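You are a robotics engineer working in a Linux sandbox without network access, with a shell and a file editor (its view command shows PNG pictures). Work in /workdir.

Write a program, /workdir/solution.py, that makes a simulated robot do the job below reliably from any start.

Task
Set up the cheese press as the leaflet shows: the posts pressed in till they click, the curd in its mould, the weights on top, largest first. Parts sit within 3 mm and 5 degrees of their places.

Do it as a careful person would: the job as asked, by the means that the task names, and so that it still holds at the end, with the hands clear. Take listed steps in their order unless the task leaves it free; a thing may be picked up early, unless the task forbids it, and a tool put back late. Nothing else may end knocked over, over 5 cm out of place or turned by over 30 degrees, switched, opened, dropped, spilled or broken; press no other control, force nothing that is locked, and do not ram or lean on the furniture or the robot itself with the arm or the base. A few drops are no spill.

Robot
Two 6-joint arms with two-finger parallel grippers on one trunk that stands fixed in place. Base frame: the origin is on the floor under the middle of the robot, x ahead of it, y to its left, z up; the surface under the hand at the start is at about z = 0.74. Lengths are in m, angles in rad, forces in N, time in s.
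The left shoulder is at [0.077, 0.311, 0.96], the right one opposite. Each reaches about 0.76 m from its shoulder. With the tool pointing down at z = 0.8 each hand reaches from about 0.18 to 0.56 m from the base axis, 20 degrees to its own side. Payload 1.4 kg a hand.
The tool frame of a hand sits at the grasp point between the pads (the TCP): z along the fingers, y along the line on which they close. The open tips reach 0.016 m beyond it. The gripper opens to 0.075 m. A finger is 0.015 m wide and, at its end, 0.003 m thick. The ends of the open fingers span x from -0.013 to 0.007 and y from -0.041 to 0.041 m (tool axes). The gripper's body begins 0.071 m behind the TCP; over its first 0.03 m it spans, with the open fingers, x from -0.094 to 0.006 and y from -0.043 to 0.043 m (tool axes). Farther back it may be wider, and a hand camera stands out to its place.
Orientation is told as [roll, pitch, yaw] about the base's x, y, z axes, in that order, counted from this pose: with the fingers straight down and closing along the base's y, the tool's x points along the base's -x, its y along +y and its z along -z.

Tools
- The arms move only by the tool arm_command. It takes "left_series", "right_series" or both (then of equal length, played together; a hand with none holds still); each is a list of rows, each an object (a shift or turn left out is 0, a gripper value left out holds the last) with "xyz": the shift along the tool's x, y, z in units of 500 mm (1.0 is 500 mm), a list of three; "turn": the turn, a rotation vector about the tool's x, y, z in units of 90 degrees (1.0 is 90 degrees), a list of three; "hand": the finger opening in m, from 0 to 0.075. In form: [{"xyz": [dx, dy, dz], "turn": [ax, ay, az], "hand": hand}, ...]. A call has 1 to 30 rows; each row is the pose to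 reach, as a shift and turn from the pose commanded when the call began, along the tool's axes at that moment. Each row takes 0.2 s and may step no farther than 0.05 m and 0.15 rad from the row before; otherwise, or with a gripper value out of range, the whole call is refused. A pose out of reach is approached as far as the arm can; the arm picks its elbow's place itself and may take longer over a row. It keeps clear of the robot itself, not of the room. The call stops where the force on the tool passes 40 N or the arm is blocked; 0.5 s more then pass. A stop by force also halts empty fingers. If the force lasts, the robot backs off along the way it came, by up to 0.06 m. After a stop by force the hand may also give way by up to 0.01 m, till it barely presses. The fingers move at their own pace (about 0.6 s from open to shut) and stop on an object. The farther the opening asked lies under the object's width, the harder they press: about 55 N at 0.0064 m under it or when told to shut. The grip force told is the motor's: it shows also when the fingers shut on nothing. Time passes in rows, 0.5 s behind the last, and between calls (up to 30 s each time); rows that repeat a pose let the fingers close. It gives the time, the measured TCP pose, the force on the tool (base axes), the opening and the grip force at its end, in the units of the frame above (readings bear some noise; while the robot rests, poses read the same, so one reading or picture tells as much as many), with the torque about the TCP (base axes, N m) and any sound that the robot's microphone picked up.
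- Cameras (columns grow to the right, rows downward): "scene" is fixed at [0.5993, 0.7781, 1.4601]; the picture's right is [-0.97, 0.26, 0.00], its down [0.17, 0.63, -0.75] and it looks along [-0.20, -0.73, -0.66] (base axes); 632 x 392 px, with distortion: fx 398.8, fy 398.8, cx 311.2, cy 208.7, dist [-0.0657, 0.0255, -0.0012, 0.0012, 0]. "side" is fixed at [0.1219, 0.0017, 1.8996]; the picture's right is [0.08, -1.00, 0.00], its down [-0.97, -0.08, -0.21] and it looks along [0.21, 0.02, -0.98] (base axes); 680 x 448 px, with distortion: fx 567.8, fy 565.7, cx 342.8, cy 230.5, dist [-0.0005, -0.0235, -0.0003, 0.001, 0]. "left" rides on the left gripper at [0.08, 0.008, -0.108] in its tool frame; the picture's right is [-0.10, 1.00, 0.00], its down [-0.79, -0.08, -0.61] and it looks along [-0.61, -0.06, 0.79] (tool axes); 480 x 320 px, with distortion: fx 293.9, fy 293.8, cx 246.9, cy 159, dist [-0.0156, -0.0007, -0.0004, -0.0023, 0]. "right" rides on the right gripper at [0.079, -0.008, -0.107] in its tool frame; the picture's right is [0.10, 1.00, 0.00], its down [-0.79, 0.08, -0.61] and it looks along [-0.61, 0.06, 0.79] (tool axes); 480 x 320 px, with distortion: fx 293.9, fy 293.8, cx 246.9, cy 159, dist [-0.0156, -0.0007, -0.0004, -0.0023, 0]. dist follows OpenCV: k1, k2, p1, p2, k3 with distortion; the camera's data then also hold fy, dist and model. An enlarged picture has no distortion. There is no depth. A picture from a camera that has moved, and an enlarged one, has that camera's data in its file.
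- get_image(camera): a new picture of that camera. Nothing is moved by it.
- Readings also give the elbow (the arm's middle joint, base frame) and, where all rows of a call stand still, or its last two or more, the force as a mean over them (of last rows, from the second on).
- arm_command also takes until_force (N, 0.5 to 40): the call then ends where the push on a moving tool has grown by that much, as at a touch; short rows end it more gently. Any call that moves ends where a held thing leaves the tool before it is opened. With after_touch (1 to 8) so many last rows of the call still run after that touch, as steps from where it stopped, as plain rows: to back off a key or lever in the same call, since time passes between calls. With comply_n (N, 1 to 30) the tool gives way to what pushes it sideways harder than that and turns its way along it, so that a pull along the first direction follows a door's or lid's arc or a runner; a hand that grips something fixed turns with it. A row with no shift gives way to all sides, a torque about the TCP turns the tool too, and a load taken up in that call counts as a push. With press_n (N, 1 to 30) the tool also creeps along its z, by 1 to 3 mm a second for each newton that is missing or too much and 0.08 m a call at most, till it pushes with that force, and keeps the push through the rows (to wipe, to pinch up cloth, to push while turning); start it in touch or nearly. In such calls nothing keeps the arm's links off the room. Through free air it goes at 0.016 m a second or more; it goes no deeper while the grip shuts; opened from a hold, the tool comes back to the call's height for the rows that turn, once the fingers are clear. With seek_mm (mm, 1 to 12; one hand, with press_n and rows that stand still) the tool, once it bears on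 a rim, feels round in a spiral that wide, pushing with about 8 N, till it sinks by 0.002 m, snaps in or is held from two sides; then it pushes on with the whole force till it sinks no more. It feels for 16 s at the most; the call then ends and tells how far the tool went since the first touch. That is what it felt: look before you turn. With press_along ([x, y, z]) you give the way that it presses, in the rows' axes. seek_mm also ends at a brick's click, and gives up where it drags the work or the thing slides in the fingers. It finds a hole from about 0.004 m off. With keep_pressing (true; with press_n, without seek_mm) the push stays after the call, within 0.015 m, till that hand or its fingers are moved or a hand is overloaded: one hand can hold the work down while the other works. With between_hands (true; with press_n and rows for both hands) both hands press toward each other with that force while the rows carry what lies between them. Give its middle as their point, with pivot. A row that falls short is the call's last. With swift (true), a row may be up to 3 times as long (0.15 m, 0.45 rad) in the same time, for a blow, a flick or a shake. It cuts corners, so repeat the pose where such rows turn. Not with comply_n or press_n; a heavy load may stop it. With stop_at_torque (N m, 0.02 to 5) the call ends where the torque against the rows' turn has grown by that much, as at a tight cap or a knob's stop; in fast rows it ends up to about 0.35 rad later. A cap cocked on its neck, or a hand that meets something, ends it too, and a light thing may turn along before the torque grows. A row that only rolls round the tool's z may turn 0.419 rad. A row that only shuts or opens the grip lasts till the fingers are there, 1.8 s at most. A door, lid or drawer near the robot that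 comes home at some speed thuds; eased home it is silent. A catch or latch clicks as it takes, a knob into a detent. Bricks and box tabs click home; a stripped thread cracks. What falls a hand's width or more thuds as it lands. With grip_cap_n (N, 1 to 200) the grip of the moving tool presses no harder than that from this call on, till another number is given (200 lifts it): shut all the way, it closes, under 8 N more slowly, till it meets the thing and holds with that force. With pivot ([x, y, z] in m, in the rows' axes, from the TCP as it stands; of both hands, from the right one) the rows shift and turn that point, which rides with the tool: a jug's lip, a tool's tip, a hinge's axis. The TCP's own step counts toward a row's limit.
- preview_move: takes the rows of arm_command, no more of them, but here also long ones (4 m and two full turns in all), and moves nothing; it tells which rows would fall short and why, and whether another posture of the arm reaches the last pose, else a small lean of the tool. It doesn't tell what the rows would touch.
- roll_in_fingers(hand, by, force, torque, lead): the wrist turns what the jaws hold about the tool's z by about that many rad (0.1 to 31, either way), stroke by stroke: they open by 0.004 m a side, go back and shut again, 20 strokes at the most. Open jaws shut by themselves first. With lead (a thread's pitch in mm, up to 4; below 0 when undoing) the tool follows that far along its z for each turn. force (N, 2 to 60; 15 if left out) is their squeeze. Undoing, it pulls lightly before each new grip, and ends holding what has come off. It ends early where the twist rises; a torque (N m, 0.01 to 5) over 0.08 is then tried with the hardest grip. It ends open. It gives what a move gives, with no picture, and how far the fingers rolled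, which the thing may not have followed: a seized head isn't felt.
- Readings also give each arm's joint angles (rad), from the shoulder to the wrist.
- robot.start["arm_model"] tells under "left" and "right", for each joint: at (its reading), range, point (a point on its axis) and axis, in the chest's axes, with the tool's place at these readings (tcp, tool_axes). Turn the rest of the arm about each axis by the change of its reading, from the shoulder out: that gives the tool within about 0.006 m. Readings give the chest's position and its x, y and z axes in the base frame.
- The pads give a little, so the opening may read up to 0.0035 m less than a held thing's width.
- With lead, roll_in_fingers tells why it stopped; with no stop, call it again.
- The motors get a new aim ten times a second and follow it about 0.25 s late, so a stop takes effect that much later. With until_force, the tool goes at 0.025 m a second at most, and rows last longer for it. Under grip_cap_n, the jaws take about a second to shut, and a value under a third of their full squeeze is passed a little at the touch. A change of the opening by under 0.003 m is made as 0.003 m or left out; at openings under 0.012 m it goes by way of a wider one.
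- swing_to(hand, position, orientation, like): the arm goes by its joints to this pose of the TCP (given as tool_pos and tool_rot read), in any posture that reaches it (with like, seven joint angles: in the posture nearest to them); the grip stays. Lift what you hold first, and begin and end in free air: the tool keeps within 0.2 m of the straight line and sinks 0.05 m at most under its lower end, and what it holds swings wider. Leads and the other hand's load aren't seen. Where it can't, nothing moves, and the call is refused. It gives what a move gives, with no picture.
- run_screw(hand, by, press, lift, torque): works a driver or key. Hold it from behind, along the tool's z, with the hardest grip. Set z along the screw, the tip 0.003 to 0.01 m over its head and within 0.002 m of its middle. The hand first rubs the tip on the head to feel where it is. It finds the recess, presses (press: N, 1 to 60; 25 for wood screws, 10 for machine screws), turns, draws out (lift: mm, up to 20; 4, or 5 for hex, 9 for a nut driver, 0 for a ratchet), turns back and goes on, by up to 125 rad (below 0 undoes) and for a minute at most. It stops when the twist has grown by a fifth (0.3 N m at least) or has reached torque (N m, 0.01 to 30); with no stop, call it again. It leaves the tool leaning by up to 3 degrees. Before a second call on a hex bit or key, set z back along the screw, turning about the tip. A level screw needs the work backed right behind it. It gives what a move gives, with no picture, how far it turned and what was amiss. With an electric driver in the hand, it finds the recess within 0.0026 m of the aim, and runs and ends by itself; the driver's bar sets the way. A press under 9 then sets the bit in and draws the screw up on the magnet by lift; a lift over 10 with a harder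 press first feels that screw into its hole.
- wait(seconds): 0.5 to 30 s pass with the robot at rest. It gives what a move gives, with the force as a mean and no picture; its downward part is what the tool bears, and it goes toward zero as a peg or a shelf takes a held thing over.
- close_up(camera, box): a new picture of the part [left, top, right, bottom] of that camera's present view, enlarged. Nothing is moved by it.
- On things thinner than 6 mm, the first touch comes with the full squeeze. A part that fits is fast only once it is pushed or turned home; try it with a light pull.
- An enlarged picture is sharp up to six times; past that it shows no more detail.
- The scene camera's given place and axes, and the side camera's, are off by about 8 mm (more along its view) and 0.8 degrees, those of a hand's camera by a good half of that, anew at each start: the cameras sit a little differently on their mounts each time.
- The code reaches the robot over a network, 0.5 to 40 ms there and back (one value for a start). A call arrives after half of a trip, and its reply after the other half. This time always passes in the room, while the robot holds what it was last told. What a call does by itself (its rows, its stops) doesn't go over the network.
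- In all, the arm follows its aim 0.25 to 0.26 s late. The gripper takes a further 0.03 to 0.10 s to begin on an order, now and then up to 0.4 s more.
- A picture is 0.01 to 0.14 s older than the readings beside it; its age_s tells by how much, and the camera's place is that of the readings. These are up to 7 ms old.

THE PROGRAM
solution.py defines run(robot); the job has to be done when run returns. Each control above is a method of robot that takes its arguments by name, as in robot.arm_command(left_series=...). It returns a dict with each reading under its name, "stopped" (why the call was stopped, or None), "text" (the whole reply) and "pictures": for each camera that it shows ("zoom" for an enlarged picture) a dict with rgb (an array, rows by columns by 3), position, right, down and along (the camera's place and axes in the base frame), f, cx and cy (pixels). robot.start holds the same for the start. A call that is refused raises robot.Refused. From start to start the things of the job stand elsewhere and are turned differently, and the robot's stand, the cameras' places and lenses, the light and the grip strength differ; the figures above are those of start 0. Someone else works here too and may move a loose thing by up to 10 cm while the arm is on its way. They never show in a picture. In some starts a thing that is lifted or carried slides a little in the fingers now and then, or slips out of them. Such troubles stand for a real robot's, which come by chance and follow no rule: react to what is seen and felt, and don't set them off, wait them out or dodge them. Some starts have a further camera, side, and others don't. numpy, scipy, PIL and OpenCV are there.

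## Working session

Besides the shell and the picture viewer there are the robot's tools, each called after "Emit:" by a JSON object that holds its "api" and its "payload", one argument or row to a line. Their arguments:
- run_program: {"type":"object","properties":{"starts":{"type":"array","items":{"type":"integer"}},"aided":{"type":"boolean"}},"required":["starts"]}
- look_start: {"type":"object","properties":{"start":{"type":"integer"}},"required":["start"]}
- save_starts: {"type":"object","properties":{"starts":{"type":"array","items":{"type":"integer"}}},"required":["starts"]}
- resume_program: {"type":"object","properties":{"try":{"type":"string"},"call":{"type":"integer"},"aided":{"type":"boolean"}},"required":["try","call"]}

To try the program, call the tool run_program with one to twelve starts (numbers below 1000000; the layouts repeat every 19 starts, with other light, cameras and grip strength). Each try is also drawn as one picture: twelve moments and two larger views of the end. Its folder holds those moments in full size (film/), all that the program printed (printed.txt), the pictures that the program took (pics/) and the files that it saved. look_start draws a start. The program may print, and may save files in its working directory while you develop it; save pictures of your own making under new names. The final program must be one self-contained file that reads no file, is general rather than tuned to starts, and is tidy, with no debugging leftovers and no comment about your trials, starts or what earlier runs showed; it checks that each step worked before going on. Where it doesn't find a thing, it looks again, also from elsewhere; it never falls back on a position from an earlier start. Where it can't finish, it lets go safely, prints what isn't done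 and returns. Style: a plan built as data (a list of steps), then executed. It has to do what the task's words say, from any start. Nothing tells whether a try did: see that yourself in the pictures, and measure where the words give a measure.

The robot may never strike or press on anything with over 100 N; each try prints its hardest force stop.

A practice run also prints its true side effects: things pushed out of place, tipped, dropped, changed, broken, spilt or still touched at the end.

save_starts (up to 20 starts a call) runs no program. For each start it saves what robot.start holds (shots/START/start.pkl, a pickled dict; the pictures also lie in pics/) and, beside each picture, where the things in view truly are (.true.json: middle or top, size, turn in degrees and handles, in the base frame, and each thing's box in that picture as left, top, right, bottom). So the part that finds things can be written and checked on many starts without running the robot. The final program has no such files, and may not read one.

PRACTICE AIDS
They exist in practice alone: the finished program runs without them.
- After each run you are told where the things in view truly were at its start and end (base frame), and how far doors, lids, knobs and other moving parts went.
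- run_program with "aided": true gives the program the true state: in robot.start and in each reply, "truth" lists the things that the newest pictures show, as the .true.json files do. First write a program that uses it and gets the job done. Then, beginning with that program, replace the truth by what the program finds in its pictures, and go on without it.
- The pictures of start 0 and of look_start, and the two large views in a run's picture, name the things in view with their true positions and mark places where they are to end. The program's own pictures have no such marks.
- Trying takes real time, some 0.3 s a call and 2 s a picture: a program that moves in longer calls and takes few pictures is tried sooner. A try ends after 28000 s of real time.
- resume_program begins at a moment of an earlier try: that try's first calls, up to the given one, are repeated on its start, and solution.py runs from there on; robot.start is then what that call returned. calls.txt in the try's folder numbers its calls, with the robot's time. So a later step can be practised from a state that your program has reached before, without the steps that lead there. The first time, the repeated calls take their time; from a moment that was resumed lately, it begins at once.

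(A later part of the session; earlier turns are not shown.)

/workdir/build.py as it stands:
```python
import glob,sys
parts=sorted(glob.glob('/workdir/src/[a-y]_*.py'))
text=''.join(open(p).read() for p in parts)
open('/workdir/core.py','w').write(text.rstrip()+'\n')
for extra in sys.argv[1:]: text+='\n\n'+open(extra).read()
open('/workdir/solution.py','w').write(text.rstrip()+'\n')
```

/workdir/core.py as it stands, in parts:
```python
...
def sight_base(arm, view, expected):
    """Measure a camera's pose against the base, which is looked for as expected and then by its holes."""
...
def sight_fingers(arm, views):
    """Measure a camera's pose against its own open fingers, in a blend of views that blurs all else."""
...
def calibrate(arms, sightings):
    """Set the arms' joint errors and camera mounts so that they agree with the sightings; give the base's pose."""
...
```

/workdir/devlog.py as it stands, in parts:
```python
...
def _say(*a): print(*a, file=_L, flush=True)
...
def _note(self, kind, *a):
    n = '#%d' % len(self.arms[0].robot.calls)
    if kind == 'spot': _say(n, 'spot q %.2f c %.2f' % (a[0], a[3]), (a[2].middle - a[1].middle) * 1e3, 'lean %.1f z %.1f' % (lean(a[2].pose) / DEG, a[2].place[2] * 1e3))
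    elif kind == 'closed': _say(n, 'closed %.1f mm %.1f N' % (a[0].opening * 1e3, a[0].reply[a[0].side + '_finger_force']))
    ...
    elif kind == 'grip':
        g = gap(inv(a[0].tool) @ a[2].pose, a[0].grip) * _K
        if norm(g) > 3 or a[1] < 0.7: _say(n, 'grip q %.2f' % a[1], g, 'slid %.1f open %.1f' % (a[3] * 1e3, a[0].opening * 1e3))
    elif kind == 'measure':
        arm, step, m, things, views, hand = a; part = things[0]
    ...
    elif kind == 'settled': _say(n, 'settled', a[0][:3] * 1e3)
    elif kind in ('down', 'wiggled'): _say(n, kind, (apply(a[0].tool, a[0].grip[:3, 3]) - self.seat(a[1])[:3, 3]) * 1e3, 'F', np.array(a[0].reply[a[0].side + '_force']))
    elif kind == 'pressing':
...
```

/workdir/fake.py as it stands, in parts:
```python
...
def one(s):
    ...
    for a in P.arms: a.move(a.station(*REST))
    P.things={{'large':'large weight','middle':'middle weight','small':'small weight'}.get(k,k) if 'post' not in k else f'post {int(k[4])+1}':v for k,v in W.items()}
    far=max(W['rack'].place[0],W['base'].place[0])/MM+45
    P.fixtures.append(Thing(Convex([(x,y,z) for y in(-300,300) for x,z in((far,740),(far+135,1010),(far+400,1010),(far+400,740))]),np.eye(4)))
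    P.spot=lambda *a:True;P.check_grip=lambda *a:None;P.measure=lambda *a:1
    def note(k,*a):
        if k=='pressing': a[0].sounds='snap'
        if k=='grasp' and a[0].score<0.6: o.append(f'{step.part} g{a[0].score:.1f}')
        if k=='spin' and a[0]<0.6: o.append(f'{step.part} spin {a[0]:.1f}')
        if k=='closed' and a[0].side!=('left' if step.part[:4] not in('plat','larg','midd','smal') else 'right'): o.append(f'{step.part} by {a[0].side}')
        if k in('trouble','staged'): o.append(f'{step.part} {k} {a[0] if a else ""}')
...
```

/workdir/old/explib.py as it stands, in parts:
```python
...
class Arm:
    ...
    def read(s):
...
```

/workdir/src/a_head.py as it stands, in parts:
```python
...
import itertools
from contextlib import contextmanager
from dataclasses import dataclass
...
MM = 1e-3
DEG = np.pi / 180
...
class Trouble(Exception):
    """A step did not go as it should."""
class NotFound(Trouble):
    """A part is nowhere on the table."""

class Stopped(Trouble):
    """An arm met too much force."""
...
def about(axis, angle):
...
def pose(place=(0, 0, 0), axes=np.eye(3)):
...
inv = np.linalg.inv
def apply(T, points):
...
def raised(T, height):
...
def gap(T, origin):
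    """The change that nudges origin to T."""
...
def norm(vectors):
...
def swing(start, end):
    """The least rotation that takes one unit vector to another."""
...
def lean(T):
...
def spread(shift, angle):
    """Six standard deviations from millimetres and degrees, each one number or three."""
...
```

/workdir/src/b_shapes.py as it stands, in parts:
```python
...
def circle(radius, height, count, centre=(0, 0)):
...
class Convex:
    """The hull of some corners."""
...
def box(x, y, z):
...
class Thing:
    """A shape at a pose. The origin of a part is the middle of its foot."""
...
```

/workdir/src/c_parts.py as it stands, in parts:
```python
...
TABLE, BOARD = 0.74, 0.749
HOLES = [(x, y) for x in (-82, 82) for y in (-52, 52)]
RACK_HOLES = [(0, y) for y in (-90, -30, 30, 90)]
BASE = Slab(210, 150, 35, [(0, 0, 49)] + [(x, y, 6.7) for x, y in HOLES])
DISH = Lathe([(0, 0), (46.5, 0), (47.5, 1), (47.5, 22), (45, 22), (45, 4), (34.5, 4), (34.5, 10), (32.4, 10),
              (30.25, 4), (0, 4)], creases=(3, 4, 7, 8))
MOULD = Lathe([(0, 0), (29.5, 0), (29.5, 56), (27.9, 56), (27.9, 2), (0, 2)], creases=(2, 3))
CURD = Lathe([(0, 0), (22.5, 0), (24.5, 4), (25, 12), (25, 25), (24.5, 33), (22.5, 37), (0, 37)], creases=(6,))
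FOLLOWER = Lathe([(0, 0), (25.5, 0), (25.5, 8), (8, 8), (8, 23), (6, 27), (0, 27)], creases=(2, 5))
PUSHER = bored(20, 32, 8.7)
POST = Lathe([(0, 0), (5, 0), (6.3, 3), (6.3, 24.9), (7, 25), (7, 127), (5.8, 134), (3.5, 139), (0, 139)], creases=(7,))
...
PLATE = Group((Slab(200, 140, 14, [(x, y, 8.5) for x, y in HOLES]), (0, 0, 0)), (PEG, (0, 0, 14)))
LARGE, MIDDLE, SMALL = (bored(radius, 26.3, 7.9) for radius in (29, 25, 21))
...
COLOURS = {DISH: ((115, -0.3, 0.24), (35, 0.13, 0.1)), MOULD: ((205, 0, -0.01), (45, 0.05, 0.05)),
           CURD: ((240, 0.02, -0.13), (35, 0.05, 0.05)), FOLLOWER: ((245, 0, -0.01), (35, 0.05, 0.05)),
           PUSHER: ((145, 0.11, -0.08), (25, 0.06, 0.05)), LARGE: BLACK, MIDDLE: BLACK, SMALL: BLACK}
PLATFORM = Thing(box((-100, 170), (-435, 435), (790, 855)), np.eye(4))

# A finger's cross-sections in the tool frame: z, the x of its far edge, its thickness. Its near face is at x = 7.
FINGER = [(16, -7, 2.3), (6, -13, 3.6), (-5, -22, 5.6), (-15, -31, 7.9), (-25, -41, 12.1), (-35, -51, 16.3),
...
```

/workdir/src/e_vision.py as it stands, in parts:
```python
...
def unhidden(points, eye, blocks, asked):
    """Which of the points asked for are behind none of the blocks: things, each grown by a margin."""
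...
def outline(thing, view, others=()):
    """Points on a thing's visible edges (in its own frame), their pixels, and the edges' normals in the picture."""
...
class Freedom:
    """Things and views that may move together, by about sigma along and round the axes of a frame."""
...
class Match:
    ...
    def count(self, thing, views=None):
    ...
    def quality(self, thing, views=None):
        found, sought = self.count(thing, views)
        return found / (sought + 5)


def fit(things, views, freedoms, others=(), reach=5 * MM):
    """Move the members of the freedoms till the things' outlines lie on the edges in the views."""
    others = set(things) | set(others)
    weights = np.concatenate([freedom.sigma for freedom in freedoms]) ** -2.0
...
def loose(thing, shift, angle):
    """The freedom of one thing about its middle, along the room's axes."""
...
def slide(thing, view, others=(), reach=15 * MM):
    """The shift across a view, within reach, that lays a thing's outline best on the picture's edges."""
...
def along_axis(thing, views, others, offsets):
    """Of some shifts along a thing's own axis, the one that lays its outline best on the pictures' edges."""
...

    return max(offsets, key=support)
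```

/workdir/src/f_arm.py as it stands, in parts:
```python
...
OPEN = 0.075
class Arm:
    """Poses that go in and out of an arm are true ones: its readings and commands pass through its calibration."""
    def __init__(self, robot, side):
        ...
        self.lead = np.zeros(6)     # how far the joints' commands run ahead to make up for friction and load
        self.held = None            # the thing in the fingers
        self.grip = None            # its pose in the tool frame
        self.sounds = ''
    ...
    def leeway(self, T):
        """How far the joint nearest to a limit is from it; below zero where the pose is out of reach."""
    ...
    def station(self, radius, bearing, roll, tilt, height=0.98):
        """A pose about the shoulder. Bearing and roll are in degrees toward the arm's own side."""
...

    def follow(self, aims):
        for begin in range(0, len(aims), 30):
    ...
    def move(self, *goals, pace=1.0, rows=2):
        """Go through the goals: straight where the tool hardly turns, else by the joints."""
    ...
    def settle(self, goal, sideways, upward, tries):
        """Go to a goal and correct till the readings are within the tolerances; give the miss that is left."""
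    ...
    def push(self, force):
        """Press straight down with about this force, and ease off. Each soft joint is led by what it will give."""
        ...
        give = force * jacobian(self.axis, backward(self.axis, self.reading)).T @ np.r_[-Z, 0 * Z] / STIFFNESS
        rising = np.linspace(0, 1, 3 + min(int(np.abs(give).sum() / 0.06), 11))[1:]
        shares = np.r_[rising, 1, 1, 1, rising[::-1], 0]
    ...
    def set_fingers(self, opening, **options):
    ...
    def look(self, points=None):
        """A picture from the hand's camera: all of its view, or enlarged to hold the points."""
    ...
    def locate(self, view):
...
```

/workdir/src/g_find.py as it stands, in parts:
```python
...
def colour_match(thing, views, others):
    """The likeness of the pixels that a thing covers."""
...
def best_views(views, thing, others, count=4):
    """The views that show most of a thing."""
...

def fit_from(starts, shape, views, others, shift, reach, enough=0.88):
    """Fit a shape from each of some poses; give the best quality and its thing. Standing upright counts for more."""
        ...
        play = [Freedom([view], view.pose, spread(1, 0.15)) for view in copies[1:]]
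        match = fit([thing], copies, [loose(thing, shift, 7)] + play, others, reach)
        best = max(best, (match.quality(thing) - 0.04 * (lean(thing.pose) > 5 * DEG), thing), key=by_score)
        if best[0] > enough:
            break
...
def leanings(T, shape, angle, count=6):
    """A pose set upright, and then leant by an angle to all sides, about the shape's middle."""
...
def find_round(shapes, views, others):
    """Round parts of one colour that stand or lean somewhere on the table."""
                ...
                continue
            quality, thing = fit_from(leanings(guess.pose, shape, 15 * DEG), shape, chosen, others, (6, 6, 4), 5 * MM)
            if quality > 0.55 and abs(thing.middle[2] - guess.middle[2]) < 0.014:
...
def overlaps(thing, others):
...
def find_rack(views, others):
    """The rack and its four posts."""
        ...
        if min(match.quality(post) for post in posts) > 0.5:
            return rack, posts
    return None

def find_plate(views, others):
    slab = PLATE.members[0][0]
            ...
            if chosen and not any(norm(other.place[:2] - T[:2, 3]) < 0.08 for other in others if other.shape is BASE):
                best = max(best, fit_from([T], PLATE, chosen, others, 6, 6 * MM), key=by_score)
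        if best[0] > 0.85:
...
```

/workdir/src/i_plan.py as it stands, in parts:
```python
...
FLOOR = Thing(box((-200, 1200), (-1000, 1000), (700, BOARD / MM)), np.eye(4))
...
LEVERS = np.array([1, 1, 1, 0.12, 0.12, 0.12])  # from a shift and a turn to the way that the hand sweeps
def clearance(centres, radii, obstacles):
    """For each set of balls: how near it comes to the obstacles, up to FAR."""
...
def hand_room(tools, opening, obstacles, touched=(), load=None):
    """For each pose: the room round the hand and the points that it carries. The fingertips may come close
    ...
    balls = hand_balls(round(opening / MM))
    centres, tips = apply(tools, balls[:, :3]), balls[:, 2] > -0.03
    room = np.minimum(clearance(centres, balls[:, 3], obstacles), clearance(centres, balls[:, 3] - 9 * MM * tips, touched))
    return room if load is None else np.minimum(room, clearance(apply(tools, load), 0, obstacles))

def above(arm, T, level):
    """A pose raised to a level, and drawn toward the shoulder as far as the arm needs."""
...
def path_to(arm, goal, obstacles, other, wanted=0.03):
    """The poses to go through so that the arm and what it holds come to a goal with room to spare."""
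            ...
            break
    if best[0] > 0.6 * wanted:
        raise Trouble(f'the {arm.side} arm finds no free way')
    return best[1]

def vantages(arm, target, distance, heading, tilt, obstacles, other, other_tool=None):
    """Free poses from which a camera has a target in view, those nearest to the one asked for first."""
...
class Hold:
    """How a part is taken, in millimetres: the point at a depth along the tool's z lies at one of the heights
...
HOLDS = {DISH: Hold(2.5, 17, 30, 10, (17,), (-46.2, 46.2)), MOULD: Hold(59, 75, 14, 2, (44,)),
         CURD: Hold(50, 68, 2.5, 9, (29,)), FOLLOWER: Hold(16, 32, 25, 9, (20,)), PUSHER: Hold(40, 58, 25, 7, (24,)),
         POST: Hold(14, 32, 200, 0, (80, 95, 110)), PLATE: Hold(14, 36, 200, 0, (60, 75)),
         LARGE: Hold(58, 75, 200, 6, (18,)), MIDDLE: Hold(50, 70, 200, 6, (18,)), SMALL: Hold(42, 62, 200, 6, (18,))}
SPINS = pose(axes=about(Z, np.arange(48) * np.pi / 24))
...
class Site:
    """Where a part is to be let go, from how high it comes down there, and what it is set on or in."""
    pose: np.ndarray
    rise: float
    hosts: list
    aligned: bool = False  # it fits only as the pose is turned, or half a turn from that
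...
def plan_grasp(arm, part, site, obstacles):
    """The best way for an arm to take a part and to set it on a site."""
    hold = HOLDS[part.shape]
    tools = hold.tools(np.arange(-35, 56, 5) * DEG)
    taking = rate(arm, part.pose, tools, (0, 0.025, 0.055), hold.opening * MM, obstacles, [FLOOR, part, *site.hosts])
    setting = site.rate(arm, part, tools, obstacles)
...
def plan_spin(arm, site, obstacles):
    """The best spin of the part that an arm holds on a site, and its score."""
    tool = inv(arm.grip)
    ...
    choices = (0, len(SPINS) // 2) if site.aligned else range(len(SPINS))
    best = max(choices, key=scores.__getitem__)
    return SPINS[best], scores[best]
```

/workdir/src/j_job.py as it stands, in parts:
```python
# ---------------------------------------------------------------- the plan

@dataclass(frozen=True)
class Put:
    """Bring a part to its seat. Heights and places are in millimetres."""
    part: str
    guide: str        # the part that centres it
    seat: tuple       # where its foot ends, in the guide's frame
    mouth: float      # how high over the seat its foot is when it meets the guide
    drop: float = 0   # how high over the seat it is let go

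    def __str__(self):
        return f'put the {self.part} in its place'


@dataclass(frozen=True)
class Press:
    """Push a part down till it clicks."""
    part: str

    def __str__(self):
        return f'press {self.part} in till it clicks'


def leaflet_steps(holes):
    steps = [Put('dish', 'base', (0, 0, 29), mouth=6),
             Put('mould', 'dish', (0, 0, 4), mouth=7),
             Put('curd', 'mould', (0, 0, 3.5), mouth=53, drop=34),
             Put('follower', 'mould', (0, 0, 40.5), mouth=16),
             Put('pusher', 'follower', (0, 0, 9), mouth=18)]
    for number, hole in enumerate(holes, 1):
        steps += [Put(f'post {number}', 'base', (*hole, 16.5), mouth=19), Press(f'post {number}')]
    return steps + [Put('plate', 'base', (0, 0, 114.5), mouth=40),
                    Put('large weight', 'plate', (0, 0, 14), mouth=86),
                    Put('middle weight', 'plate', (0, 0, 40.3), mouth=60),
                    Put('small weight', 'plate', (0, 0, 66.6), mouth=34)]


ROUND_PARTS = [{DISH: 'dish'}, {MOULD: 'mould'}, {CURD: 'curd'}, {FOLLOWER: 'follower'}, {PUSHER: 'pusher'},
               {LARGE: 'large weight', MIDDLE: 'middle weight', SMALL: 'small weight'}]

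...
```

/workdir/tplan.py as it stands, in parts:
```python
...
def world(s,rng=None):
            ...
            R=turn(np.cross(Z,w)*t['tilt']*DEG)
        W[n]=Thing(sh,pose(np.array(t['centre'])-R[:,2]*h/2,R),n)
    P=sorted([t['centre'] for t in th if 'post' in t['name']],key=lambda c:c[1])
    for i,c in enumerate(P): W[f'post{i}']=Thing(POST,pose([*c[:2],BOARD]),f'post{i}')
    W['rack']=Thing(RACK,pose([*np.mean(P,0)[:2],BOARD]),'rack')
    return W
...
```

Emit:
{"api": "resume_program", "payload": {
  "try": "011_start63",
  "call": 310
}}

```text
start 63: the program ran to its end; ended at 454 s after 7 calls; force stops 0; side effects: cp post3 is still touched; picture: runs/016_start63/film.png
truly, at the start (base frame, m): cheese press base middle [0.525, 0.01, 0.757], turned -90.0 degrees; whey dish middle [0.374, 0.139, 0.758], turned 160.0 degrees; cheese mould middle [0.53, 0.197, 0.777], turned -90.0 degrees; round of curd middle [0.53, 0.422, 0.764], turned -112.0 degrees; follower middle [0.453, 0.378, 0.762], turned -179.0 degrees; pusher block middle [0.518, 0.269, 0.765], turned 150.0 degrees; pressing plate middle [0.574, -0.262, 0.799], turned -91.0 degrees; large press weight middle [0.437, -0.256, 0.762], turned -91.0 degrees; middle press weight middle [0.348, -0.322, 0.758], turned -140.0 degrees; small press weight middle [0.439, -0.167, 0.762], turned -91.0 degrees; press post middle [0.61, 0.37, 0.818], turned -90.0 degrees; press post middle [0.61, 0.31, 0.818], turned -90.0 degrees; press post middle [0.61, 0.25, 0.818], turned -90.0 degrees; press post middle [0.61, 0.19, 0.818], turned -90.0 degrees; right cheese board middle [0.512, -0.261, 0.744], turned -91.0 degrees; left cheese board middle [0.505, 0.28, 0.755],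 turned -90.0 degrees
truly, at the end (base frame, m): cheese press base middle [0.525, 0.01, 0.757], turned -90.0 degrees; whey dish middle [0.526, 0.009, 0.78], turned -125.0 degrees; cheese mould middle [0.526, 0.009, 0.801], turned -121.0 degrees; follower middle [0.526, 0.009, 0.827], turned 144.0 degrees; pusher block middle [0.526, 0.008, 0.839], turned 127.0 degrees; pressing plate middle [0.574, -0.262, 0.799], turned -91.0 degrees; large press weight middle [0.437, -0.256, 0.762], turned -91.0 degrees; middle press weight middle [0.348, -0.322, 0.758], turned -140.0 degrees; small press weight middle [0.439, -0.167, 0.762], turned -91.0 degrees; press post middle [0.61, 0.37, 0.818], turned -90.0 degrees; press post middle [0.61, 0.31, 0.818], turned -90.0 degrees; press post middle [0.61, 0.25, 0.818], turned -90.0 degrees; press post middle [0.577, -0.072, 0.825], turned -109.0 degrees; right cheese board middle [0.512, -0.261, 0.744], turned -91.0 degrees; cheese press leaflet middle [0.787, -0.004, 0.873], turned -86.0 degrees; left cheese board middle [0.505, 0.28, 0.755], turned -90.0 degrees
[ 0.   8.3  5.8 11.9 -0.2  0.1]
12 pos [578.8 -77.9 869. ] lag [-1.  1. -1.  0.  0. -0.] F [9.8, -7.4, 0.2]  
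16 pos [579.2 -79.1 868. ] lag [-2.  2.  0.  0.  0. -0.] F [-5.2, 4.4, -0.9]  
20 pos [582.2 -78.1 868.8] lag [-5.  1. -1.  1.  1. -0.] F [6.0, -5.1, 0.2]  
stop 24 pos [578.3 -76.2 865.1] lag [0. 0. 0. 0. 0. 0.] F [-8.0, 6.6, 0.5] snap stopped in row 15 (left hand): the arm was blocked; the commanded pose
stop 28 pos [579.  -75.7 864.2] lag [0. 0. 0. 0. 0. 0.] F [-10.9, 7.7, -0.1]  stopped in row 13 (left hand): the arm was blocked; the commanded pose
stop 32 pos [578.6 -76.2 863.7] lag [0. 0. 0. 0. 0. 0.] F [-13.2, 10.0, 4.5]  stopped in row 12 (left hand): the arm was blocked; the commanded pose
stop 36 pos [579.1 -75.8 863.5] lag [0. 0. 0. 0. 0. 0.] F [-9.9, 7.3, 5.0]  stopped in row 11 (left hand): the arm was blocked; the commanded pose
```

```bash
cd /workdir; cp -r src old/src_011; python - <<'E'
def sub(p,*pairs):
    s=open(p).read()
    for a,b in zip(pairs[::2],pairs[1::2]):
        assert s.count(a)==1,(p,a,s.count(a));s=s.replace(a,b)
    open(p,'w').write(s)
sub('src/f_arm.py',"min(int(np.abs(give).sum() / 0.06), 11))[1:]","min(int(np.abs(give).sum() / 0.06), 7))[1:]",
"""            self.held = None
            raise Trouble(f'it slipped out of the {self.side} hand')""","""            self.lose()""",
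"""    def follow(self, aims):""","""    def lose(self):
        \"\"\"Give up what was held as fallen straight down.\"\"\"
        if self.held:
            self.held.pose[2, 3], self.held = BOARD, None
        raise Trouble(f'it slipped out of the {self.side} hand')

    def follow(self, aims):""")
sub('src/b_shapes.py',"""    pose: np.ndarray
    name: str = ''
""","""    pose: np.ndarray
""")
sub('src/e_vision.py',"""        return found / (sought + 5)
""","""        return found / (sought + 5)

    def worst(self, thing):
        \"\"\"The quality in the view that bears a thing out least.\"\"\"
        return min([(found + 4) / (sought + 5) for (t, _), (found, sought) in self.found.items() if t is thing] or [0])
""",
"""    return max(offsets, key=support)
""","""    return max(offsets, key=support)


def refit(thing, views, others, frame, sigma, swings):
    \"\"\"Follow a thing that may have slid along its axis or swung about a frame's y axis; give the fit's quality.\"\"\"
    others = [other for other in others if other is not thing]
    best = -1, None
    for angle in swings:
        trial = Thing(thing.shape, frame @ pose(axes=about(Y, angle)) @ inv(frame) @ thing.pose)
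        match = fit([trial], views, [Freedom([trial], frame, sigma)], others, 4 * MM)
        slid = along_axis(trial, views, others, np.arange(-39, 25, 1.5) * MM)
        if abs(slid) > 2 * MM:
            moved = Thing(thing.shape, trial.pose @ pose(Z * slid))
            again = fit([moved], views, [Freedom([moved], frame, sigma)], others, 3 * MM)
            if again.count(moved) @ [1, -0.5] > match.count(trial) @ [1, -0.5]:
                trial, match = moved, again
        best = max(best, (match.quality(trial), trial.pose), key=by_score)
        if match.worst(trial) > 0.72:
            break
    quality, thing.pose = best
    return quality
""")
sub('src/g_find.py',"def fit_from(starts, shape, views, others, shift, reach, enough=0.88):","def fit_from(starts, shape, views, others, shift, angle, reach):",
"[loose(thing, shift, 7)]","[loose(thing, shift, angle)]","if best[0] > enough:","if best[0] > 0.88:",
"shape, chosen, others, (6, 6, 4), 5 * MM)","shape, chosen, others, (6, 6, 4), 7, 5 * MM)",
"fit_from([T], PLATE, chosen, others, 6, 6 * MM)","fit_from([T], PLATE, chosen, others, 6, 7, 6 * MM)",
"""def find_plate(""","""def find_post(holes, views, others):
    \"\"\"A post that stands in one of some holes.\"\"\"
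    best = 0.65, None
    for hole in holes:
        guess = Thing(POST, hole)
        chosen = best_views(views, guess, others)
        if chosen and not overlaps(guess, others):
            best = max(best, fit_from([hole], POST, chosen, others, (3, 3, 0.5), 0.1, 3 * MM), key=by_score)
    return best[1]


def find_plate(""")
sub('src/i_plan.py',"""    centres, tips = apply(tools, balls[:, :3]), balls[:, 2] > -0.03
    room = np.minimum(clearance(centres, balls[:, 3], obstacles), clearance(centres, balls[:, 3] - 9 * MM * tips, touched))
""","""    centres, closer = apply(tools, balls[:, :3]), np.interp(balls[:, 2], (-0.075, -0.03), (0, 9 * MM))
    room = np.minimum(clearance(centres, balls[:, 3], obstacles), clearance(centres, balls[:, 3] - closer, touched))
""","CURD: Hold(50, 68, 2.5,","CURD: Hold(50, 68, 1.5,",
"tools = hold.tools(np.arange(-35, 56, 5) * DEG)","tools = hold.tools(np.arange(-50, 71, 5) * DEG)",
"""[FLOOR, part, *site.hosts])""","""{FLOOR, part, *site.hosts})""")
s=open('src/j_job.py').read()
head='''# ---------------------------------------------------------------- the plan

@dataclass(frozen=True)
class Put:
    """Bring a part to its seat. Heights and places are in millimetres."""
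    part: str
    guide: str        # the part that centres it
    seat: tuple       # where its foot ends, in the base's frame
    mouth: float      # how high over the seat its foot is when it meets the guide
    drop: float = 0   # how high over the seat it is let go
    slack: float = 3  # how far off its seat it may seem to be, once it is let go

    def __str__(self):
        return f'put {self.part} in its place'


@dataclass(frozen=True)
class Press:
    """Push a part down, ever harder, till it clicks."""
    part: str
    forces: tuple = (14, 20, 26, 32, 37)

    def __str__(self):
        return f'press {self.part} in till it clicks'


def leaflet_steps(holes):
    steps = [Put('the dish', 'the base', (0, 0, 29), mouth=6),
             Put('the mould', 'the dish', (0, 0, 33), mouth=7),
             Put('the curd', 'the mould', (0, 0, 36.5), mouth=53, drop=34, slack=8),
             Put('the follower', 'the mould', (0, 0, 73.5), mouth=16, slack=4),
             Put('the pusher', 'the follower', (0, 0, 82.5), mouth=18, slack=4)]
    for post, hole in zip(POSTS, holes):
        steps += [Put(post, 'the base', (*hole, 16.5), mouth=19), Press(post)]
    return steps + [Put('the plate', 'the base', (0, 0, 114.5), mouth=40),
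                    Put('the large weight', 'the plate', (0, 0, 128.5), mouth=86),
                    Put('the middle weight', 'the plate', (0, 0, 154.8), mouth=60),
                    Put('the small weight', 'the plate', (0, 0, 181.1), mouth=34)]


POSTS = ['post 1', 'post 2', 'post 3', 'post 4']
ROUND_PARTS = [{DISH: 'the dish'}, {MOULD: 'the mould'}, {CURD: 'the curd'}, {FOLLOWER: 'the follower'},
               {PUSHER: 'the pusher'},
               {LARGE: 'the large weight', MIDDLE: 'the middle weight', SMALL: 'the small weight'}]

# Stations from which the table is surveyed: radius, bearing, roll, tilt.
SURVEY = [(0.2, 65, -75, -5), (0.24, 40, -40, -5), (0.33, 35, 0, 3), (0.33, 20, 0, 20), (0.33, -10, 0, 20),
          (0.33, -40, 0, 20), (0.33, -35, 0, 3), (0.33, 0, 0, 3), (0.24, -5, 0, -3), (0.25, -50, -30, -5),
          (0.22, -35, 85, -5), (0.2, 10, 80, -5)]
REST = (0.22, 35, 0, 0)

# Views of the base for the calibration: distance, roll, tilt.
CALIBRATION = [(0.30, -70, 15), (0.38, -40, 35), (0.29, -10, 0), (0.36, 20, 25), (0.29, 75, 5), (0.36, 55, 35),
               (0.42, 0, 40), (0.25, 0, 20)]

PARTS_LAYER = Thing(box((170, 1000), (-800, 800), (700, 790)), np.eye(4))
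POSTS_LAYER = Thing(box((170, 1000), (-800, 800), (700, 890)), np.eye(4))
IN_FINGERS = spread((2, 0.7, 2), (1.5, 2, 1.5))
SWINGS = np.array([0, -5, 5, -10, 10, -17, 17, -25, 25]) * DEG
TRIES = 7


# ---------------------------------------------------------------- knowing the table

class Workplace:
    """The two arms and what they know of the table."""

    def __init__(self, robot):
        self.arms = [Arm(robot, 'left'), Arm(robot, 'right')]
        self.things = {}
        self.fixtures = [FLOOR, PLATFORM]
        self.seated = []    # the parts on the base
        self.middles = {}   # for each arm, the middle of the parts on its side

    @property
    def base(self):
        return self.things['the base']

    @property
    def obstacles(self):
        return self.fixtures + list(self.things.values())

    @property
    def scenery(self):
        return [PLATFORM] + list(self.things.values())

    def other(self, arm):
        return self.arms[arm is self.arms[0]]

    def nearer(self, place):
        return min(self.arms, key=lambda arm: norm(place - arm.axis))

    def note(self, *args):
        pass

    @contextmanager
    def keeping_high(self):
        """Stay above anything that may stand on the table."""
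        self.fixtures.append(POSTS_LAYER)
        try:
            yield
        finally:
            self.fixtures.remove(POSTS_LAYER)

    def go(self, arm, *goals):
        """Go to the first of the goals that there is a free way to."""
        for goal in goals:
            route = path_to(arm, goal, self.obstacles + [PARTS_LAYER], self.other(arm))
            if route:
                return arm.move(*route)
        raise NoWay(f'the {arm.side} arm finds no free way')

    def rest(self, arm):
        if norm(arm.miss(arm.station(*REST)) * LEVERS) > 0.02:
            self.go(arm, arm.station(*REST))

    def regard(self, arm, target, distance, heading, tilt):
        """Bring a camera to where it sees a target, about as asked; tell whether it could."""
        tools = vantages(arm, target, distance, heading, tilt, self.obstacles + [PARTS_LAYER], self.other(arm))
        with suppress(NoWay):
            self.go(arm, *tools[:20:5])
            return True
        return False

    def survey(self, arm, shift):
        views = []
        self.rest(self.other(arm))
        for radius, bearing, roll, tilt in SURVEY:
            tool = arm.station(radius, bearing + shift, roll, tilt)
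            if arm.leeway(tool) > 0.02 and hand_room(tool[None], OPEN, self.obstacles)[0] > 0.025:
                with suppress(NoWay):
                    self.go(arm, tool)
                    views.append(arm.look())
        self.rest(arm)
        return views

    def learn(self):
        """Survey the table, calibrate the arms on the base, and find the parts."""
        for arm in self.arms:
            arm.move(arm.station(*REST))
        seen, sightings, base = [], [], None

        def sight(arm, view):
            nonlocal base
            seen.append((arm, arm.locate(view)))
            if base is None or len(outline(Thing(BASE, base), view, [PLATFORM])[0]) > 60:
                sighting = sight_base(arm, view, base)
                if sighting:
                    sightings.append(sighting)
                    base = calibrate(self.arms, sightings)

        for shift in (0, 12, -8):
            for arm in self.arms:
                for view in self.survey(arm, shift):
                    sight(arm, view)
            if base is not None:
                break
        else:
            raise NotFound('the base is not to be found')
        surveyed = list(seen)
        with self.keeping_high():
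            for arm in self.arms:
                for distance, roll, tilt in CALIBRATION:
                    target = apply(base, Z * BASE.height)
                    if self.regard(arm, target, distance, arm.bearing(target) + arm.outward * roll * DEG, tilt * DEG):
                        sight(arm, arm.look())
                self.rest(arm)
                sightings += filter(None, [sight_fingers(arm, [view for whose, view in seen if whose is arm])])
        self.things['the base'] = Thing(BASE, calibrate(self.arms, sightings))
        self.take_stock([arm.locate(view) for arm, view in surveyed])
        for name in ('the rack', 'the plate'):
            if name not in self.things:
                self.search(name)
        self.fixtures.append(leaflet_behind(max(self.base.place[0], self.things['the rack'].place[0])))
        self.middles = {arm: np.mean([thing.place for thing in self.things.values()
                                      if self.nearer(thing.place) is arm and thing is not self.base], axis=0)
                        for arm in self.arms}

    def take_stock(self, views):
        """Look in the views for the parts whose places are not known."""
        def enter(name, thing):
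            if thing:
                self.things[name] = thing

        if 'the rack' not in self.things:
            for name, thing in zip(['the rack'] + POSTS, find_rack(views, self.scenery) or ()):
                enter(name, thing)
        if 'the plate' not in self.things:
            enter('the plate', find_plate(views, self.scenery))
        for names in ROUND_PARTS:
            shapes = [shape for shape, name in names.items() if name not in self.things]
            for shape, thing in find_round(shapes, views, self.scenery).items():
                enter(names[shape], thing)
        for name in POSTS:
            if name not in self.things and 'the rack' in self.things:
                holes = [self.things['the rack'].pose @ pose(np.r_[hole, 0] * MM) for hole in RACK_HOLES]
                enter(name, find_post(holes, views, self.scenery))

    def search(self, name):
        """Find a part that is not where it was: first near there, then all over the table."""
        lost = self.things.pop(name, None)
        with self.keeping_high():
            if lost:
                near, views = np.r_[lost.place[:2], BOARD], []
                for arm in (self.nearer(near), self.other(self.nearer(near))):
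                    self.rest(self.other(arm))
                    for roll in (-50, 0, 50):
                        if self.regard(arm, near, 0.36, arm.bearing(near) + roll * DEG, 5 * DEG):
                            views.append(arm.look())
                    self.take_stock(views)
                    self.note('searched', name, views)
                    if name in self.things:
                        return
            for shift in (12, -8):
                self.take_stock([view for arm in self.arms for view in self.survey(arm, shift)])
                if name in self.things:
                    return
        raise NotFound(f'{name} is not to be found')

    def spot(self, part, views, reach):
        """Measure a part anew near where it was; tell whether it is there."""
        others = [thing for thing in self.scenery if thing is not part]
        starts = [pose(slide(part, views[0], others, 2 * reach)) @ part.pose, part.pose]
        shift, angle = 5, 7
        if part.shape in COLOURS:
            starts += leanings(starts[0], part.shape, 15 * DEG)
        elif part.shape is POST and lean(part.pose) < 30 * DEG:
            starts, shift, angle = [pose([*T[:2, 3], part.place[2]]) for T in starts], (5, 5, 0.5), 0.05
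        quality, found = fit_from(starts, part.shape, views, others, shift, angle, reach)
        self.note('spot', quality, part, found, colour_match(found, views, others) if part.shape in COLOURS else 1)
        if quality < 0.6:
            return False
        if part.shape is not PLATE:
            found.pose = pose(found.place, swing(part.pose[:3, 2], found.pose[:3, 2]) @ part.pose[:3, :3])
        part.pose = found.pose
        return True


# ---------------------------------------------------------------- the work

class Worker(Workplace):
    """Carries out the steps."""

    def __init__(self, robot):
        super().__init__(robot)
        self.tries = 0       # how often the present step has gone wrong
        self.origin = None   # where the part in hand was taken from

    @property
    def holder(self):
        return next((arm for arm in self.arms if arm.held), None)

    @property
    def clicked(self):
        return any(word in arm.sounds for arm in self.arms for word in ('snap', 'click'))

    def do(self, step):
        """Carry out a step, and try again where it goes wrong."""
        action = {Put: self.put, Press: self.press}[type(step)]
        for self.tries in range(TRIES):
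            try:
                if self.tries:
                    self.back_off()
                return action(step)
            except NotFound:
                raise
            except Trouble as trouble:
                print(f'{step.part}: {trouble}')
                self.note('trouble', str(trouble))
        raise Trouble(f'{TRIES} tries have failed')

    def back_off(self):
        """Raise the hands that are low, with what they hold."""
        for arm in self.arms:
            if not arm.held and arm.opening < OPEN - 0.005:
                arm.set_fingers(arm.opening + 0.012)
            if arm.tool[2, 3] < 0.97:
                arm.move(above(arm, arm.tool, arm.tool[2, 3] + 0.06), pace=0.5)

    def finish(self):
        """Put back what is held, and take the hands away."""
        with suppress(Trouble):
            self.back_off()
            if self.holder:
                self.set_down(self.holder, self.origin)
        for arm in self.arms:
            with suppress(Trouble):
                self.rest(arm)

    def seat(self, step):
        return self.base.pose @ pose(np.array(step.seat) * MM)

    def site(self, step):
        return Site(raised(self.seat(step), step.drop * MM), (step.mouth - step.drop + 20) * MM,
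                    [self.base] + self.seated, step.part == 'the plate')

    def put(self, step):
        if not self.holder:
            if self.is_there(step):
                return
            self.take(step.part, self.site(step))
        arm = self.holder
        self.bring(arm, step)
        self.let_go(arm)
        if not self.inspect(arm, step):
            raise Trouble('it does not sit as it should')

    def is_there(self, step):
        """Where a part was let go or lost over its seat, look again whether it sits there."""
        part, seat = self.things.get(step.part), self.seat(step)
        if not part or norm(part.place[:2] - seat[:2, 3]) > 0.015:
            return False
        part.pose, arm = pose(seat[:3, 3], seat[:3, :3]), self.nearer(part.place)
        self.rest(self.other(arm))
        if not self.regard(arm, part.middle, 0.26, arm.bearing(part.place), 20 * DEG):
            return False
        self.post_watcher(arm, part, part.pose, arm.tool)
        return self.inspect(arm, step)

    # ------------------------------------------------------------ taking a part

    def take(self, name, site):
        """Pick a part up so that it can go to a site; where it lies badly for that, move it to an open place first."""
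        grasp, view = self.look_over(name, site)
        part = self.things[name]
        if grasp.score < 0.15:
            place = self.open_place(grasp.arm, part)
            self.note('staged', place.pose[:3, 3] * 1e3)
            self.grasp(plan_grasp(grasp.arm, part, place, self.obstacles), part, view)
            self.lift(grasp.arm)
            self.set_down(grasp.arm, place.pose @ plan_spin(grasp.arm, place, self.obstacles))
            grasp, view = self.look_over(name, site)
            part = self.things[name]
        self.grasp(grasp, part, view)
        self.lift(grasp.arm)

    def open_place(self, arm, part):
        """A site on the table, amid where the parts were laid out, with room round it."""
        steps = np.arange(-0.12, 0.13, 0.02)
        places = np.array([(*(self.middles[arm][:2] + step), BOARD + MM) for step in itertools.product(steps, steps)])
        room = clearance(places[:, None] + 0.02 * Z, part.shape.size, [t for t in self.scenery if t is not part])
        cost = norm(places - self.middles[arm]) + 6 * np.maximum(0.03 - room, 0)
        cost += 2 * np.maximum(0.28 - norm(places[:, :2] - arm.axis[:2]), 0)
        return Site(pose(places[cost.argmin()]), 0.05, [FLOOR])

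    def look_over(self, name, site):
        """Look at a part from above with the arm that suits it best; give that arm's grasp and its view."""
        for _ in range(3):
            part = self.things.get(name)
            if part:
                grasps = [plan_grasp(self.nearer(part.place), part, site, self.obstacles)]
                if grasps[0].score < 0.15:
                    grasps.append(plan_grasp(self.other(grasps[0].arm), part, site, self.obstacles))
                grasp = grasps[grasps[-1].score > 0.3 > grasps[0].score]
                arm, tool = grasp.arm, part.pose @ grasp.tool
                self.rest(self.other(arm))
                arm.drift = np.eye(4)
                if self.regard(arm, part.middle, 0.24 + part.shape.size, np.arctan2(-tool[0, 1], tool[1, 1]), 10 * DEG):
                    view = arm.look(apply(part.pose, part.shape.skin * 1.5))
                    if self.spot(part, [view], 6 * MM):
                        return plan_grasp(arm, part, site, self.obstacles), view
            self.search(name)
        raise Trouble('it is not seen well enough')

    def grasp(self, grasp, part, *views):
        """Come down on a part, looking at it on the way, and shut the fingers on it."""
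        arm, hold = grasp.arm, HOLDS[part.shape]
        self.note('grasp', grasp)
        if grasp.score < 0:
            raise Trouble('there is no way to take it')
        arm.set_fingers(hold.opening * MM)
        self.go(arm, raised(part.pose @ grasp.tool, 0.055))
        for heights in ((0.025, 0), (0,)):
            if not self.spot(part, [arm.look(apply(part.pose, part.shape.skin * 1.2)), *views], 3 * MM):
                raise Trouble('it is not where it was')
            for height in heights:
                goal = raised(part.pose @ grasp.tool, height)
                if norm(arm.miss(goal)[:3]) > 1.5 * MM:
                    arm.settle(goal, 1.5 * MM, 1.5 * MM + 0.1 * height, tries=4)
        arm.set_fingers(0, grip_cap_n=hold.force)
        self.note('closed', arm)
        if not max(hold.width - 5, 1) < arm.opening / MM < hold.width + 3:
            arm.set_fingers(hold.opening * MM)
            raise Trouble('the fingers did not shut on it')
        arm.held, arm.grip, self.origin = part, inv(arm.tool) @ part.pose, part.pose
        arm.grip[1, 3] = inv(grasp.tool)[1, 3]

    def lift(self, arm):
        """Lift a part, and see how it lies in the fingers."""
        part = arm.held
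        for each in self.arms:
            each.sounds = ''
        arm.settle(raised(arm.tool, 0.055), 4 * MM, 5 * MM, tries=3)
        self.check_grip(arm, [arm.look(apply(part.pose, part.shape.skin * 1.2))], arm.hand)

    def check_grip(self, arm, views, hand):
        """Follow a part that has slid or swung in the fingers."""
        part = arm.held
        quality = refit(part, views, self.scenery + [hand] * (len(views) > 1), hand.pose, IN_FINGERS, SWINGS)
        self.note('grip', arm, quality, inv(hand.pose) @ part.pose)
        if quality < 0.35 or arm.opening / MM < max(HOLDS[part.shape].width - 7, 0.5):
            arm.lose()
        arm.grip = inv(hand.pose) @ part.pose

    def set_down(self, arm, place):
        """Set the part in hand down at a pose on the table."""
        tool = place @ inv(arm.grip)
        self.rest(self.other(arm))
        self.go(arm, raised(tool, 0.05))
        for height in (0.025, 0):
            arm.settle(raised(tool, height), 1.2 * MM, 1.5 * MM, tries=4)
        self.let_go(arm)

    def let_go(self, arm):
        """Open the fingers, and rise from the part."""
        part, arm.held = arm.held, None
        arm.set_fingers(HOLDS[part.shape].release * MM)
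        arm.lead = np.zeros(6)
        arm.move(above(arm, arm.tool, arm.tool[2, 3] + 0.045), pace=0.5)

    # ------------------------------------------------------------ seating it

    def post_watcher(self, arm, part, mouth, tool):
        """Bring the idle hand to where it sees a part at its guide's mouth past the working hand."""
        watcher, target = self.other(arm), mouth[:3, 3]
        blocks = [(thing, 2 * MM) for thing in self.scenery + [Thing(arm.hand.shape, tool)] if thing is not part]
        points = apply(raised(mouth, 5 * MM), part.shape.skin)
        heading = watcher.bearing(target) + (0, 40, -40)[self.tries % 3] * DEG
        tools = vantages(watcher, target, 0.32, heading, 30 * DEG, self.obstacles, arm, tool)[:120]
        own = target - apply(tool, arm.mount[:3, 3])

        def worth(rank):
            eye = apply(tools[rank], watcher.mount[:3, 3])
            across = norm(np.cross(own, target - eye)) / norm(own) / norm(target - eye)
            return unhidden(points, eye, blocks, np.ones(len(points), bool)).mean() + across - 0.002 * rank

        self.go(watcher, *tools[sorted(range(len(tools)), key=worth, reverse=True)[:60:6]])

    def measure(self, arm, step, reach):
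        """Look with both hands; correct what is known of the hands, the part and its guide. Give the part's quality."""
        watcher, part, guide = self.other(arm), self.things[step.part], self.things[step.guide]
        points = np.vstack([apply(thing.pose, thing.shape.skin) for thing in (part, self.base)])
        hand, views = arm.hand, [arm.look(points), watcher.look(points)]
        before, others = [view.pose for view in views], self.scenery + [hand]
        things = list(dict.fromkeys([self.base, guide]))

        def freedoms():
            moving = [views[0], hand] + [part] * bool(arm.held)
            return ([Freedom(moving, hand.pose, spread(2, 0.4)), Freedom([views[1]], views[1].pose, spread(2, 0.3))]
                    + [loose(thing, 0.7, 0.3) for thing in things[1:]])

        fit(things, views, freedoms(), others, reach)
        if arm.held:
            self.check_grip(arm, views, hand)
        else:
            refit(part, views, others, pose(part.middle), spread(2, 3), [0])
        own = Freedom([part], hand.pose, IN_FINGERS) if arm.held else loose(part, 2, 3)
        match = fit([part] + things, views, freedoms() + [own], others, 2 * MM)
        self.note('measure', arm, step, match, [part] + things, views, hand)
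        for each, view, told in zip((arm, watcher), views, before):
            each.drift = view.pose @ inv(told) @ each.drift
        if arm.held:
            arm.grip = inv(hand.pose) @ part.pose
        return match.quality(part)

    def line_up(self, arm, step, place):
        """Bring the part in hand to a pose, by the readings and by sight."""
        for _ in range(4):
            self.note('settled', arm.settle(place() @ inv(arm.grip), 0.7 * MM, 1.5 * MM, tries=6))
            self.measure(arm, step, 2 * MM)
            if norm(arm.held.place[:2] - place()[:2, 3]) < 1.1 * MM and lean(arm.held.pose) < 1.5 * DEG:
                break

    def bring(self, arm, step):
        """Carry the part over its seat, line it up with its guide, lower it, and centre it on the base."""
        part, guide = arm.held, self.things[step.guide]
        spin = plan_spin(arm, self.site(step), self.obstacles)

        def place(height):
            aside = (guide.place - self.base.place) * [1, 1, 0] * (height > step.drop + 3)
            return pose(aside + Z * height * MM) @ self.seat(step) @ spin

        self.rest(self.other(arm))
        self.go(arm, place(step.mouth + 22) @ inv(arm.grip))
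        self.post_watcher(arm, part, place(step.mouth), place(step.mouth) @ inv(arm.grip))
        self.measure(arm, step, 5 * MM)
        self.line_up(arm, step, lambda: place(step.mouth + 4))
        for height in np.linspace(step.drop + 2.5, step.mouth - 4, 1 + int((step.mouth - step.drop) / 14))[::-1]:
            self.lower(arm, place(height) @ inv(arm.grip))
        if part.shape in (DISH, MOULD, CURD, FOLLOWER, PUSHER):
            self.line_up(arm, step, lambda: place(step.drop + 2.5))
        arm.settle(place(step.drop) @ inv(arm.grip), 2 * MM, 1.2 * MM, tries=3)
        self.note('down', arm, step)
        self.measure(arm, step, 2 * MM)
        offset = (part.place - place(step.drop)[:3, 3]) / MM
        if offset[2] > step.slack + 0.5 or norm(offset[:2]) > 4:
            arm.lead = np.zeros(6)
            raise Trouble('it does not go into its place')

    def lower(self, arm, goal):
        """Go down to a goal; where the part catches on an edge, circle till it drops in."""
        miss = arm.settle(goal, 1.5 * MM, 4 * MM, tries=2)
        for radius in (2.5 * MM, 4.5 * MM):
            if miss[2] < -4 * MM:
                arm.move(*(pose(aside) @ goal for aside in circle(radius, 0, 8)[0]), goal)
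                miss = arm.miss(goal)
                self.note('wiggled', miss * 1e3)
        if miss[2] < -7 * MM:
            arm.lead = np.zeros(6)
            raise Trouble('it is caught on the way down')

    def inspect(self, arm, step):
        """Tell whether a part sits in its place."""
        part, seat = self.things[step.part], self.seat(step)
        part.pose = raised(part.pose, seat[2, 3] - part.place[2])
        quality = self.measure(arm, step, 2.5 * MM)
        offset = (part.place - seat[:3, 3]) / MM
        sits = quality > 0.45 and max(norm(offset[:2]), abs(offset[2])) < step.slack and lean(part.pose) < 5 * DEG * step.slack / 3
        if sits:
            part.pose = pose([*part.place[:2], seat[2, 3]], swing(part.pose[:3, 2], Z) @ part.pose[:3, :3])
            if step.drop:
                part.pose = pose([*self.things[step.guide].place[:2], seat[2, 3]])
            self.seated.append(part)
        return sits

    # ------------------------------------------------------------ pressing it home

    def press(self, step):
        """Take hold of a part anew with the nearer arm, and push till it clicks."""
        part = self.things[step.part]
        arm = self.nearer(part.place)
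        if not self.clicked:
            self.rest(self.other(arm))
            site = Site(part.pose, 0.01, [self.base] + self.seated, aligned=True)
            self.grasp(plan_grasp(arm, part, site, self.obstacles), Thing(part.shape, part.pose))
            for force in step.forces:
                with suppress(Stopped):
                    arm.push(force)
                self.note('pushed', force, (arm.held.place - part.place) * 1e3)
                if self.clicked or arm.held.place[2] < part.place[2] - 0.02:
                    break
            self.let_go(arm)
        if not self.clicked:
            raise Trouble('it did not click')


def run(robot):
    worker, steps = Worker(robot), leaflet_steps(HOLES)
    try:
        worker.learn()
        worker.note('learnt')
        left_shoulder = apply(inv(worker.base.pose), worker.arms[0].axis)[:2] / MM
        steps = leaflet_steps(sorted(HOLES, key=lambda hole: -norm(hole - left_shoulder)))
        while steps:
            worker.note('step', steps[0])
            worker.do(steps[0])
            steps.pop(0)
    except (Trouble, robot.Refused) as trouble:
        print(f'Stopped: {trouble}. Not done:', '; '.join(map(str, steps)))
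    worker.finish()
'''
open('src/j_job.py','w').write(head)
sub('src/a_head.py',"from contextlib import contextmanager","from contextlib import contextmanager, suppress","class Stopped(Trouble):","""class NoWay(Trouble):
    \"\"\"An arm cannot get to a pose without coming too near to something.\"\"\"


class Stopped(Trouble):""")
sub('src/i_plan.py',"""    if best[0] > 0.6 * wanted:
        raise Trouble(f'the {arm.side} arm finds no free way')
    return best[1]""","""    return best[1] if best[0] < 0.6 * wanted else None""",
"""with room to spare.\"\"\"""","""with room to spare, if any.\"\"\"""",
"The best spin of the part that an arm holds on a site, and its score.","The best spin, on a site, of the part that an arm holds.",
"""    best = max(choices, key=scores.__getitem__)
    return SPINS[best], scores[best]""","""    return SPINS[max(choices, key=scores.__getitem__)]""")
sub('src/c_parts.py',"""# A finger's cross-sections""","""
def leaflet_behind(x):
    \"\"\"The room that the leaflet may take up, leaning back behind the things that reach out to x.\"\"\"
    near = x / MM + 45
    side = (near, 740), (near + 135, 1010), (near + 400, 1010), (near + 400, 740)
    return Thing(Convex([(x, y, z) for y in (-300, 300) for x, z in side]), np.eye(4))


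# A finger's cross-sections""")
sub('src/g_find.py',"            return rack, posts","            return [rack] + posts")
sub('devlog.py',"""        g = gap(inv(a[0].tool) @ a[2].pose, a[0].grip) * _K
        if norm(g) > 3 or a[1] < 0.7: _say(n, 'grip q %.2f' % a[1], g, 'slid %.1f open %.1f' % (a[3] * 1e3, a[0].opening * 1e3))""",
"""        g = gap(a[2], a[0].grip) * _K
        if norm(g) > 4 or a[1] < 0.7: _say(n, 'grip q %.2f' % a[1], g, 'open %.1f' % (a[0].opening * 1e3))""","elif kind in ('down', 'wiggled')","elif kind == 'down'")
sub('fake.py',"{{'large':'large weight','middle':'middle weight','small':'small weight'}.get(k,k) if 'post'","{'the '+{'large':'large weight','middle':'middle weight','small':'small weight'}.get(k,k) if 'post'",
"if k=='pressing': a[0].sounds='snap'","if k=='pushed': P.arms[0].sounds='snap'",
"        if k=='spin' and a[0]<0.6: o.append(f'{step.part} spin {a[0]:.1f}')\n","",
"if k=='closed' and a[0].side!=('left' if step.part[:4] not in('plat','larg','midd','smal')","if k=='closed' and type(step) is Put and a[0].side!=('left' if step.part[4:8] not in('plat','larg','midd','smal')",
"    P.spot=lambda","    P.middles={a:np.array([.4,.28*a.outward,.75]) for a in P.arms}\n    P.spot=lambda")
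sub('tplan.py',"w*t['tilt']" if 0 else "np.array(t['centre'])-R[:,2]*h/2,R),n)","np.array(t['centre'])-R[:,2]*h/2,R))",",f'post{i}')",")",",'rack')",")")
E
python build.py devlog.py; OMP_NUM_THREADS=1 timeout 550 python fake.py "range(19)" | cut -c1-250
```

```text
multiprocessing.pool.RemoteTraceback: 
"""
Traceback (most recent call last):
  File "/workdir/fake.py", line 42, in one
    try: P.do(step)
         ~~~~^^^^^^
  File "/workdir/core.py", line 1565, in do
    return action(step)
  File "/workdir/core.py", line 1602, in put
    self.take(step.part, self.site(step))
    ~~~~~~~~~^^^^^^^^^^^^^^^^^^^^^^^^^^^^
  File "/workdir/core.py", line 1625, in take
    grasp, view = self.look_over(name, site)
                  ~~~~~~~~~~~~~~^^^^^^^^^^^^
  File "/workdir/core.py", line 1655, in look_over
    grasp = grasps[grasps[-1].score > 0.3 > grasps[0].score]
            ~~~~~~^^^^^^^^^^^^^^^^^^^^^^^^^^^^^^^^^^^^^^^^^^
TypeError: list indices must be integers or slices, not numpy.bool
"""

The above exception was the direct cause of the following exception:

Traceback (most recent call last):
  File "/workdir/fake.py", line 47, in <module>
    for l in P.imap(one,eval(sys.argv[1])): print(l,flush=True)
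             ~~~~~~^^^^^^^^^^^^^^^^^^^^^^^
TypeError: list indices must be integers or slices, not numpy.bool
```

```bash
cd /workdir; cat > ed.py <<'E'
def sub(p,*pairs):
    s=open(p).read()
    for a,b in zip(pairs[::2],pairs[1::2]):
        assert s.count(a)==1,(p,a,s.count(a));s=s.replace(a,b)
    open(p,'w').write(s)
E
python - <<'E'
from ed import sub
sub('src/j_job.py',"""                grasps = [plan_grasp(self.nearer(part.place), part, site, self.obstacles)]
                if grasps[0].score < 0.15:
                    grasps.append(plan_grasp(self.other(grasps[0].arm), part, site, self.obstacles))
                grasp = grasps[grasps[-1].score > 0.3 > grasps[0].score]
""","""                grasp = plan_grasp(self.nearer(part.place), part, site, self.obstacles)
                if grasp.score < 0.15:
                    farther = plan_grasp(self.other(grasp.arm), part, site, self.obstacles)
                    grasp = farther if farther.score > 0.3 else grasp
""","""        arm = self.nearer(part.place)
        if not self.clicked:
            self.rest(self.other(arm))
            site = Site(part.pose, 0.01, [self.base] + self.seated, aligned=True)
            self.grasp(plan_grasp(arm, part, site, self.obstacles), Thing(part.shape, part.pose))
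""","""        arm, site = self.nearer(part.place), Site(part.pose, 0.01, [self.base] + self.seated, aligned=True)
        if not self.clicked:
            self.rest(self.other(arm))
            self.grasp(plan_grasp(arm, part, site, self.obstacles), part)
""","""(arm.held.place - part.place) * 1e3)
                if self.clicked or arm.held.place[2] < part.place[2] - 0.02:
                    break
            self.let_go(arm)
""","""(part.place - site.pose[:3, 3]) * 1e3)
                if self.clicked or part.place[2] < site.pose[2, 3] - 0.02:
                    break
            self.let_go(arm)
            part.pose = site.pose
""")
E
python build.py devlog.py; OMP_NUM_THREADS=1 timeout 550 python fake.py "range(19)" 2>&1 | tail -20| cut -c1-250
```

```text
0 [] calls 319 t 21
1 [] calls 320 t 22
2 [] calls 319 t 16
3 [] calls 322 t 20
4 [] calls 321 t 20
5 [] calls 320 t 15
6 [] calls 320 t 12
7 [] calls 318 t 17
8 [] calls 318 t 16
9 [] calls 318 t 19
10 [] calls 317 t 15
11 [] calls 322 t 15
12 [] calls 319 t 19
13 [] calls 318 t 17
14 [] calls 321 t 19
15 ['the middle weight g0.2'] calls 317 t 15
16 [] calls 320 t 19
17 [] calls 322 t 18
18 ['the large weight g0.4'] calls 320 t 15
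```

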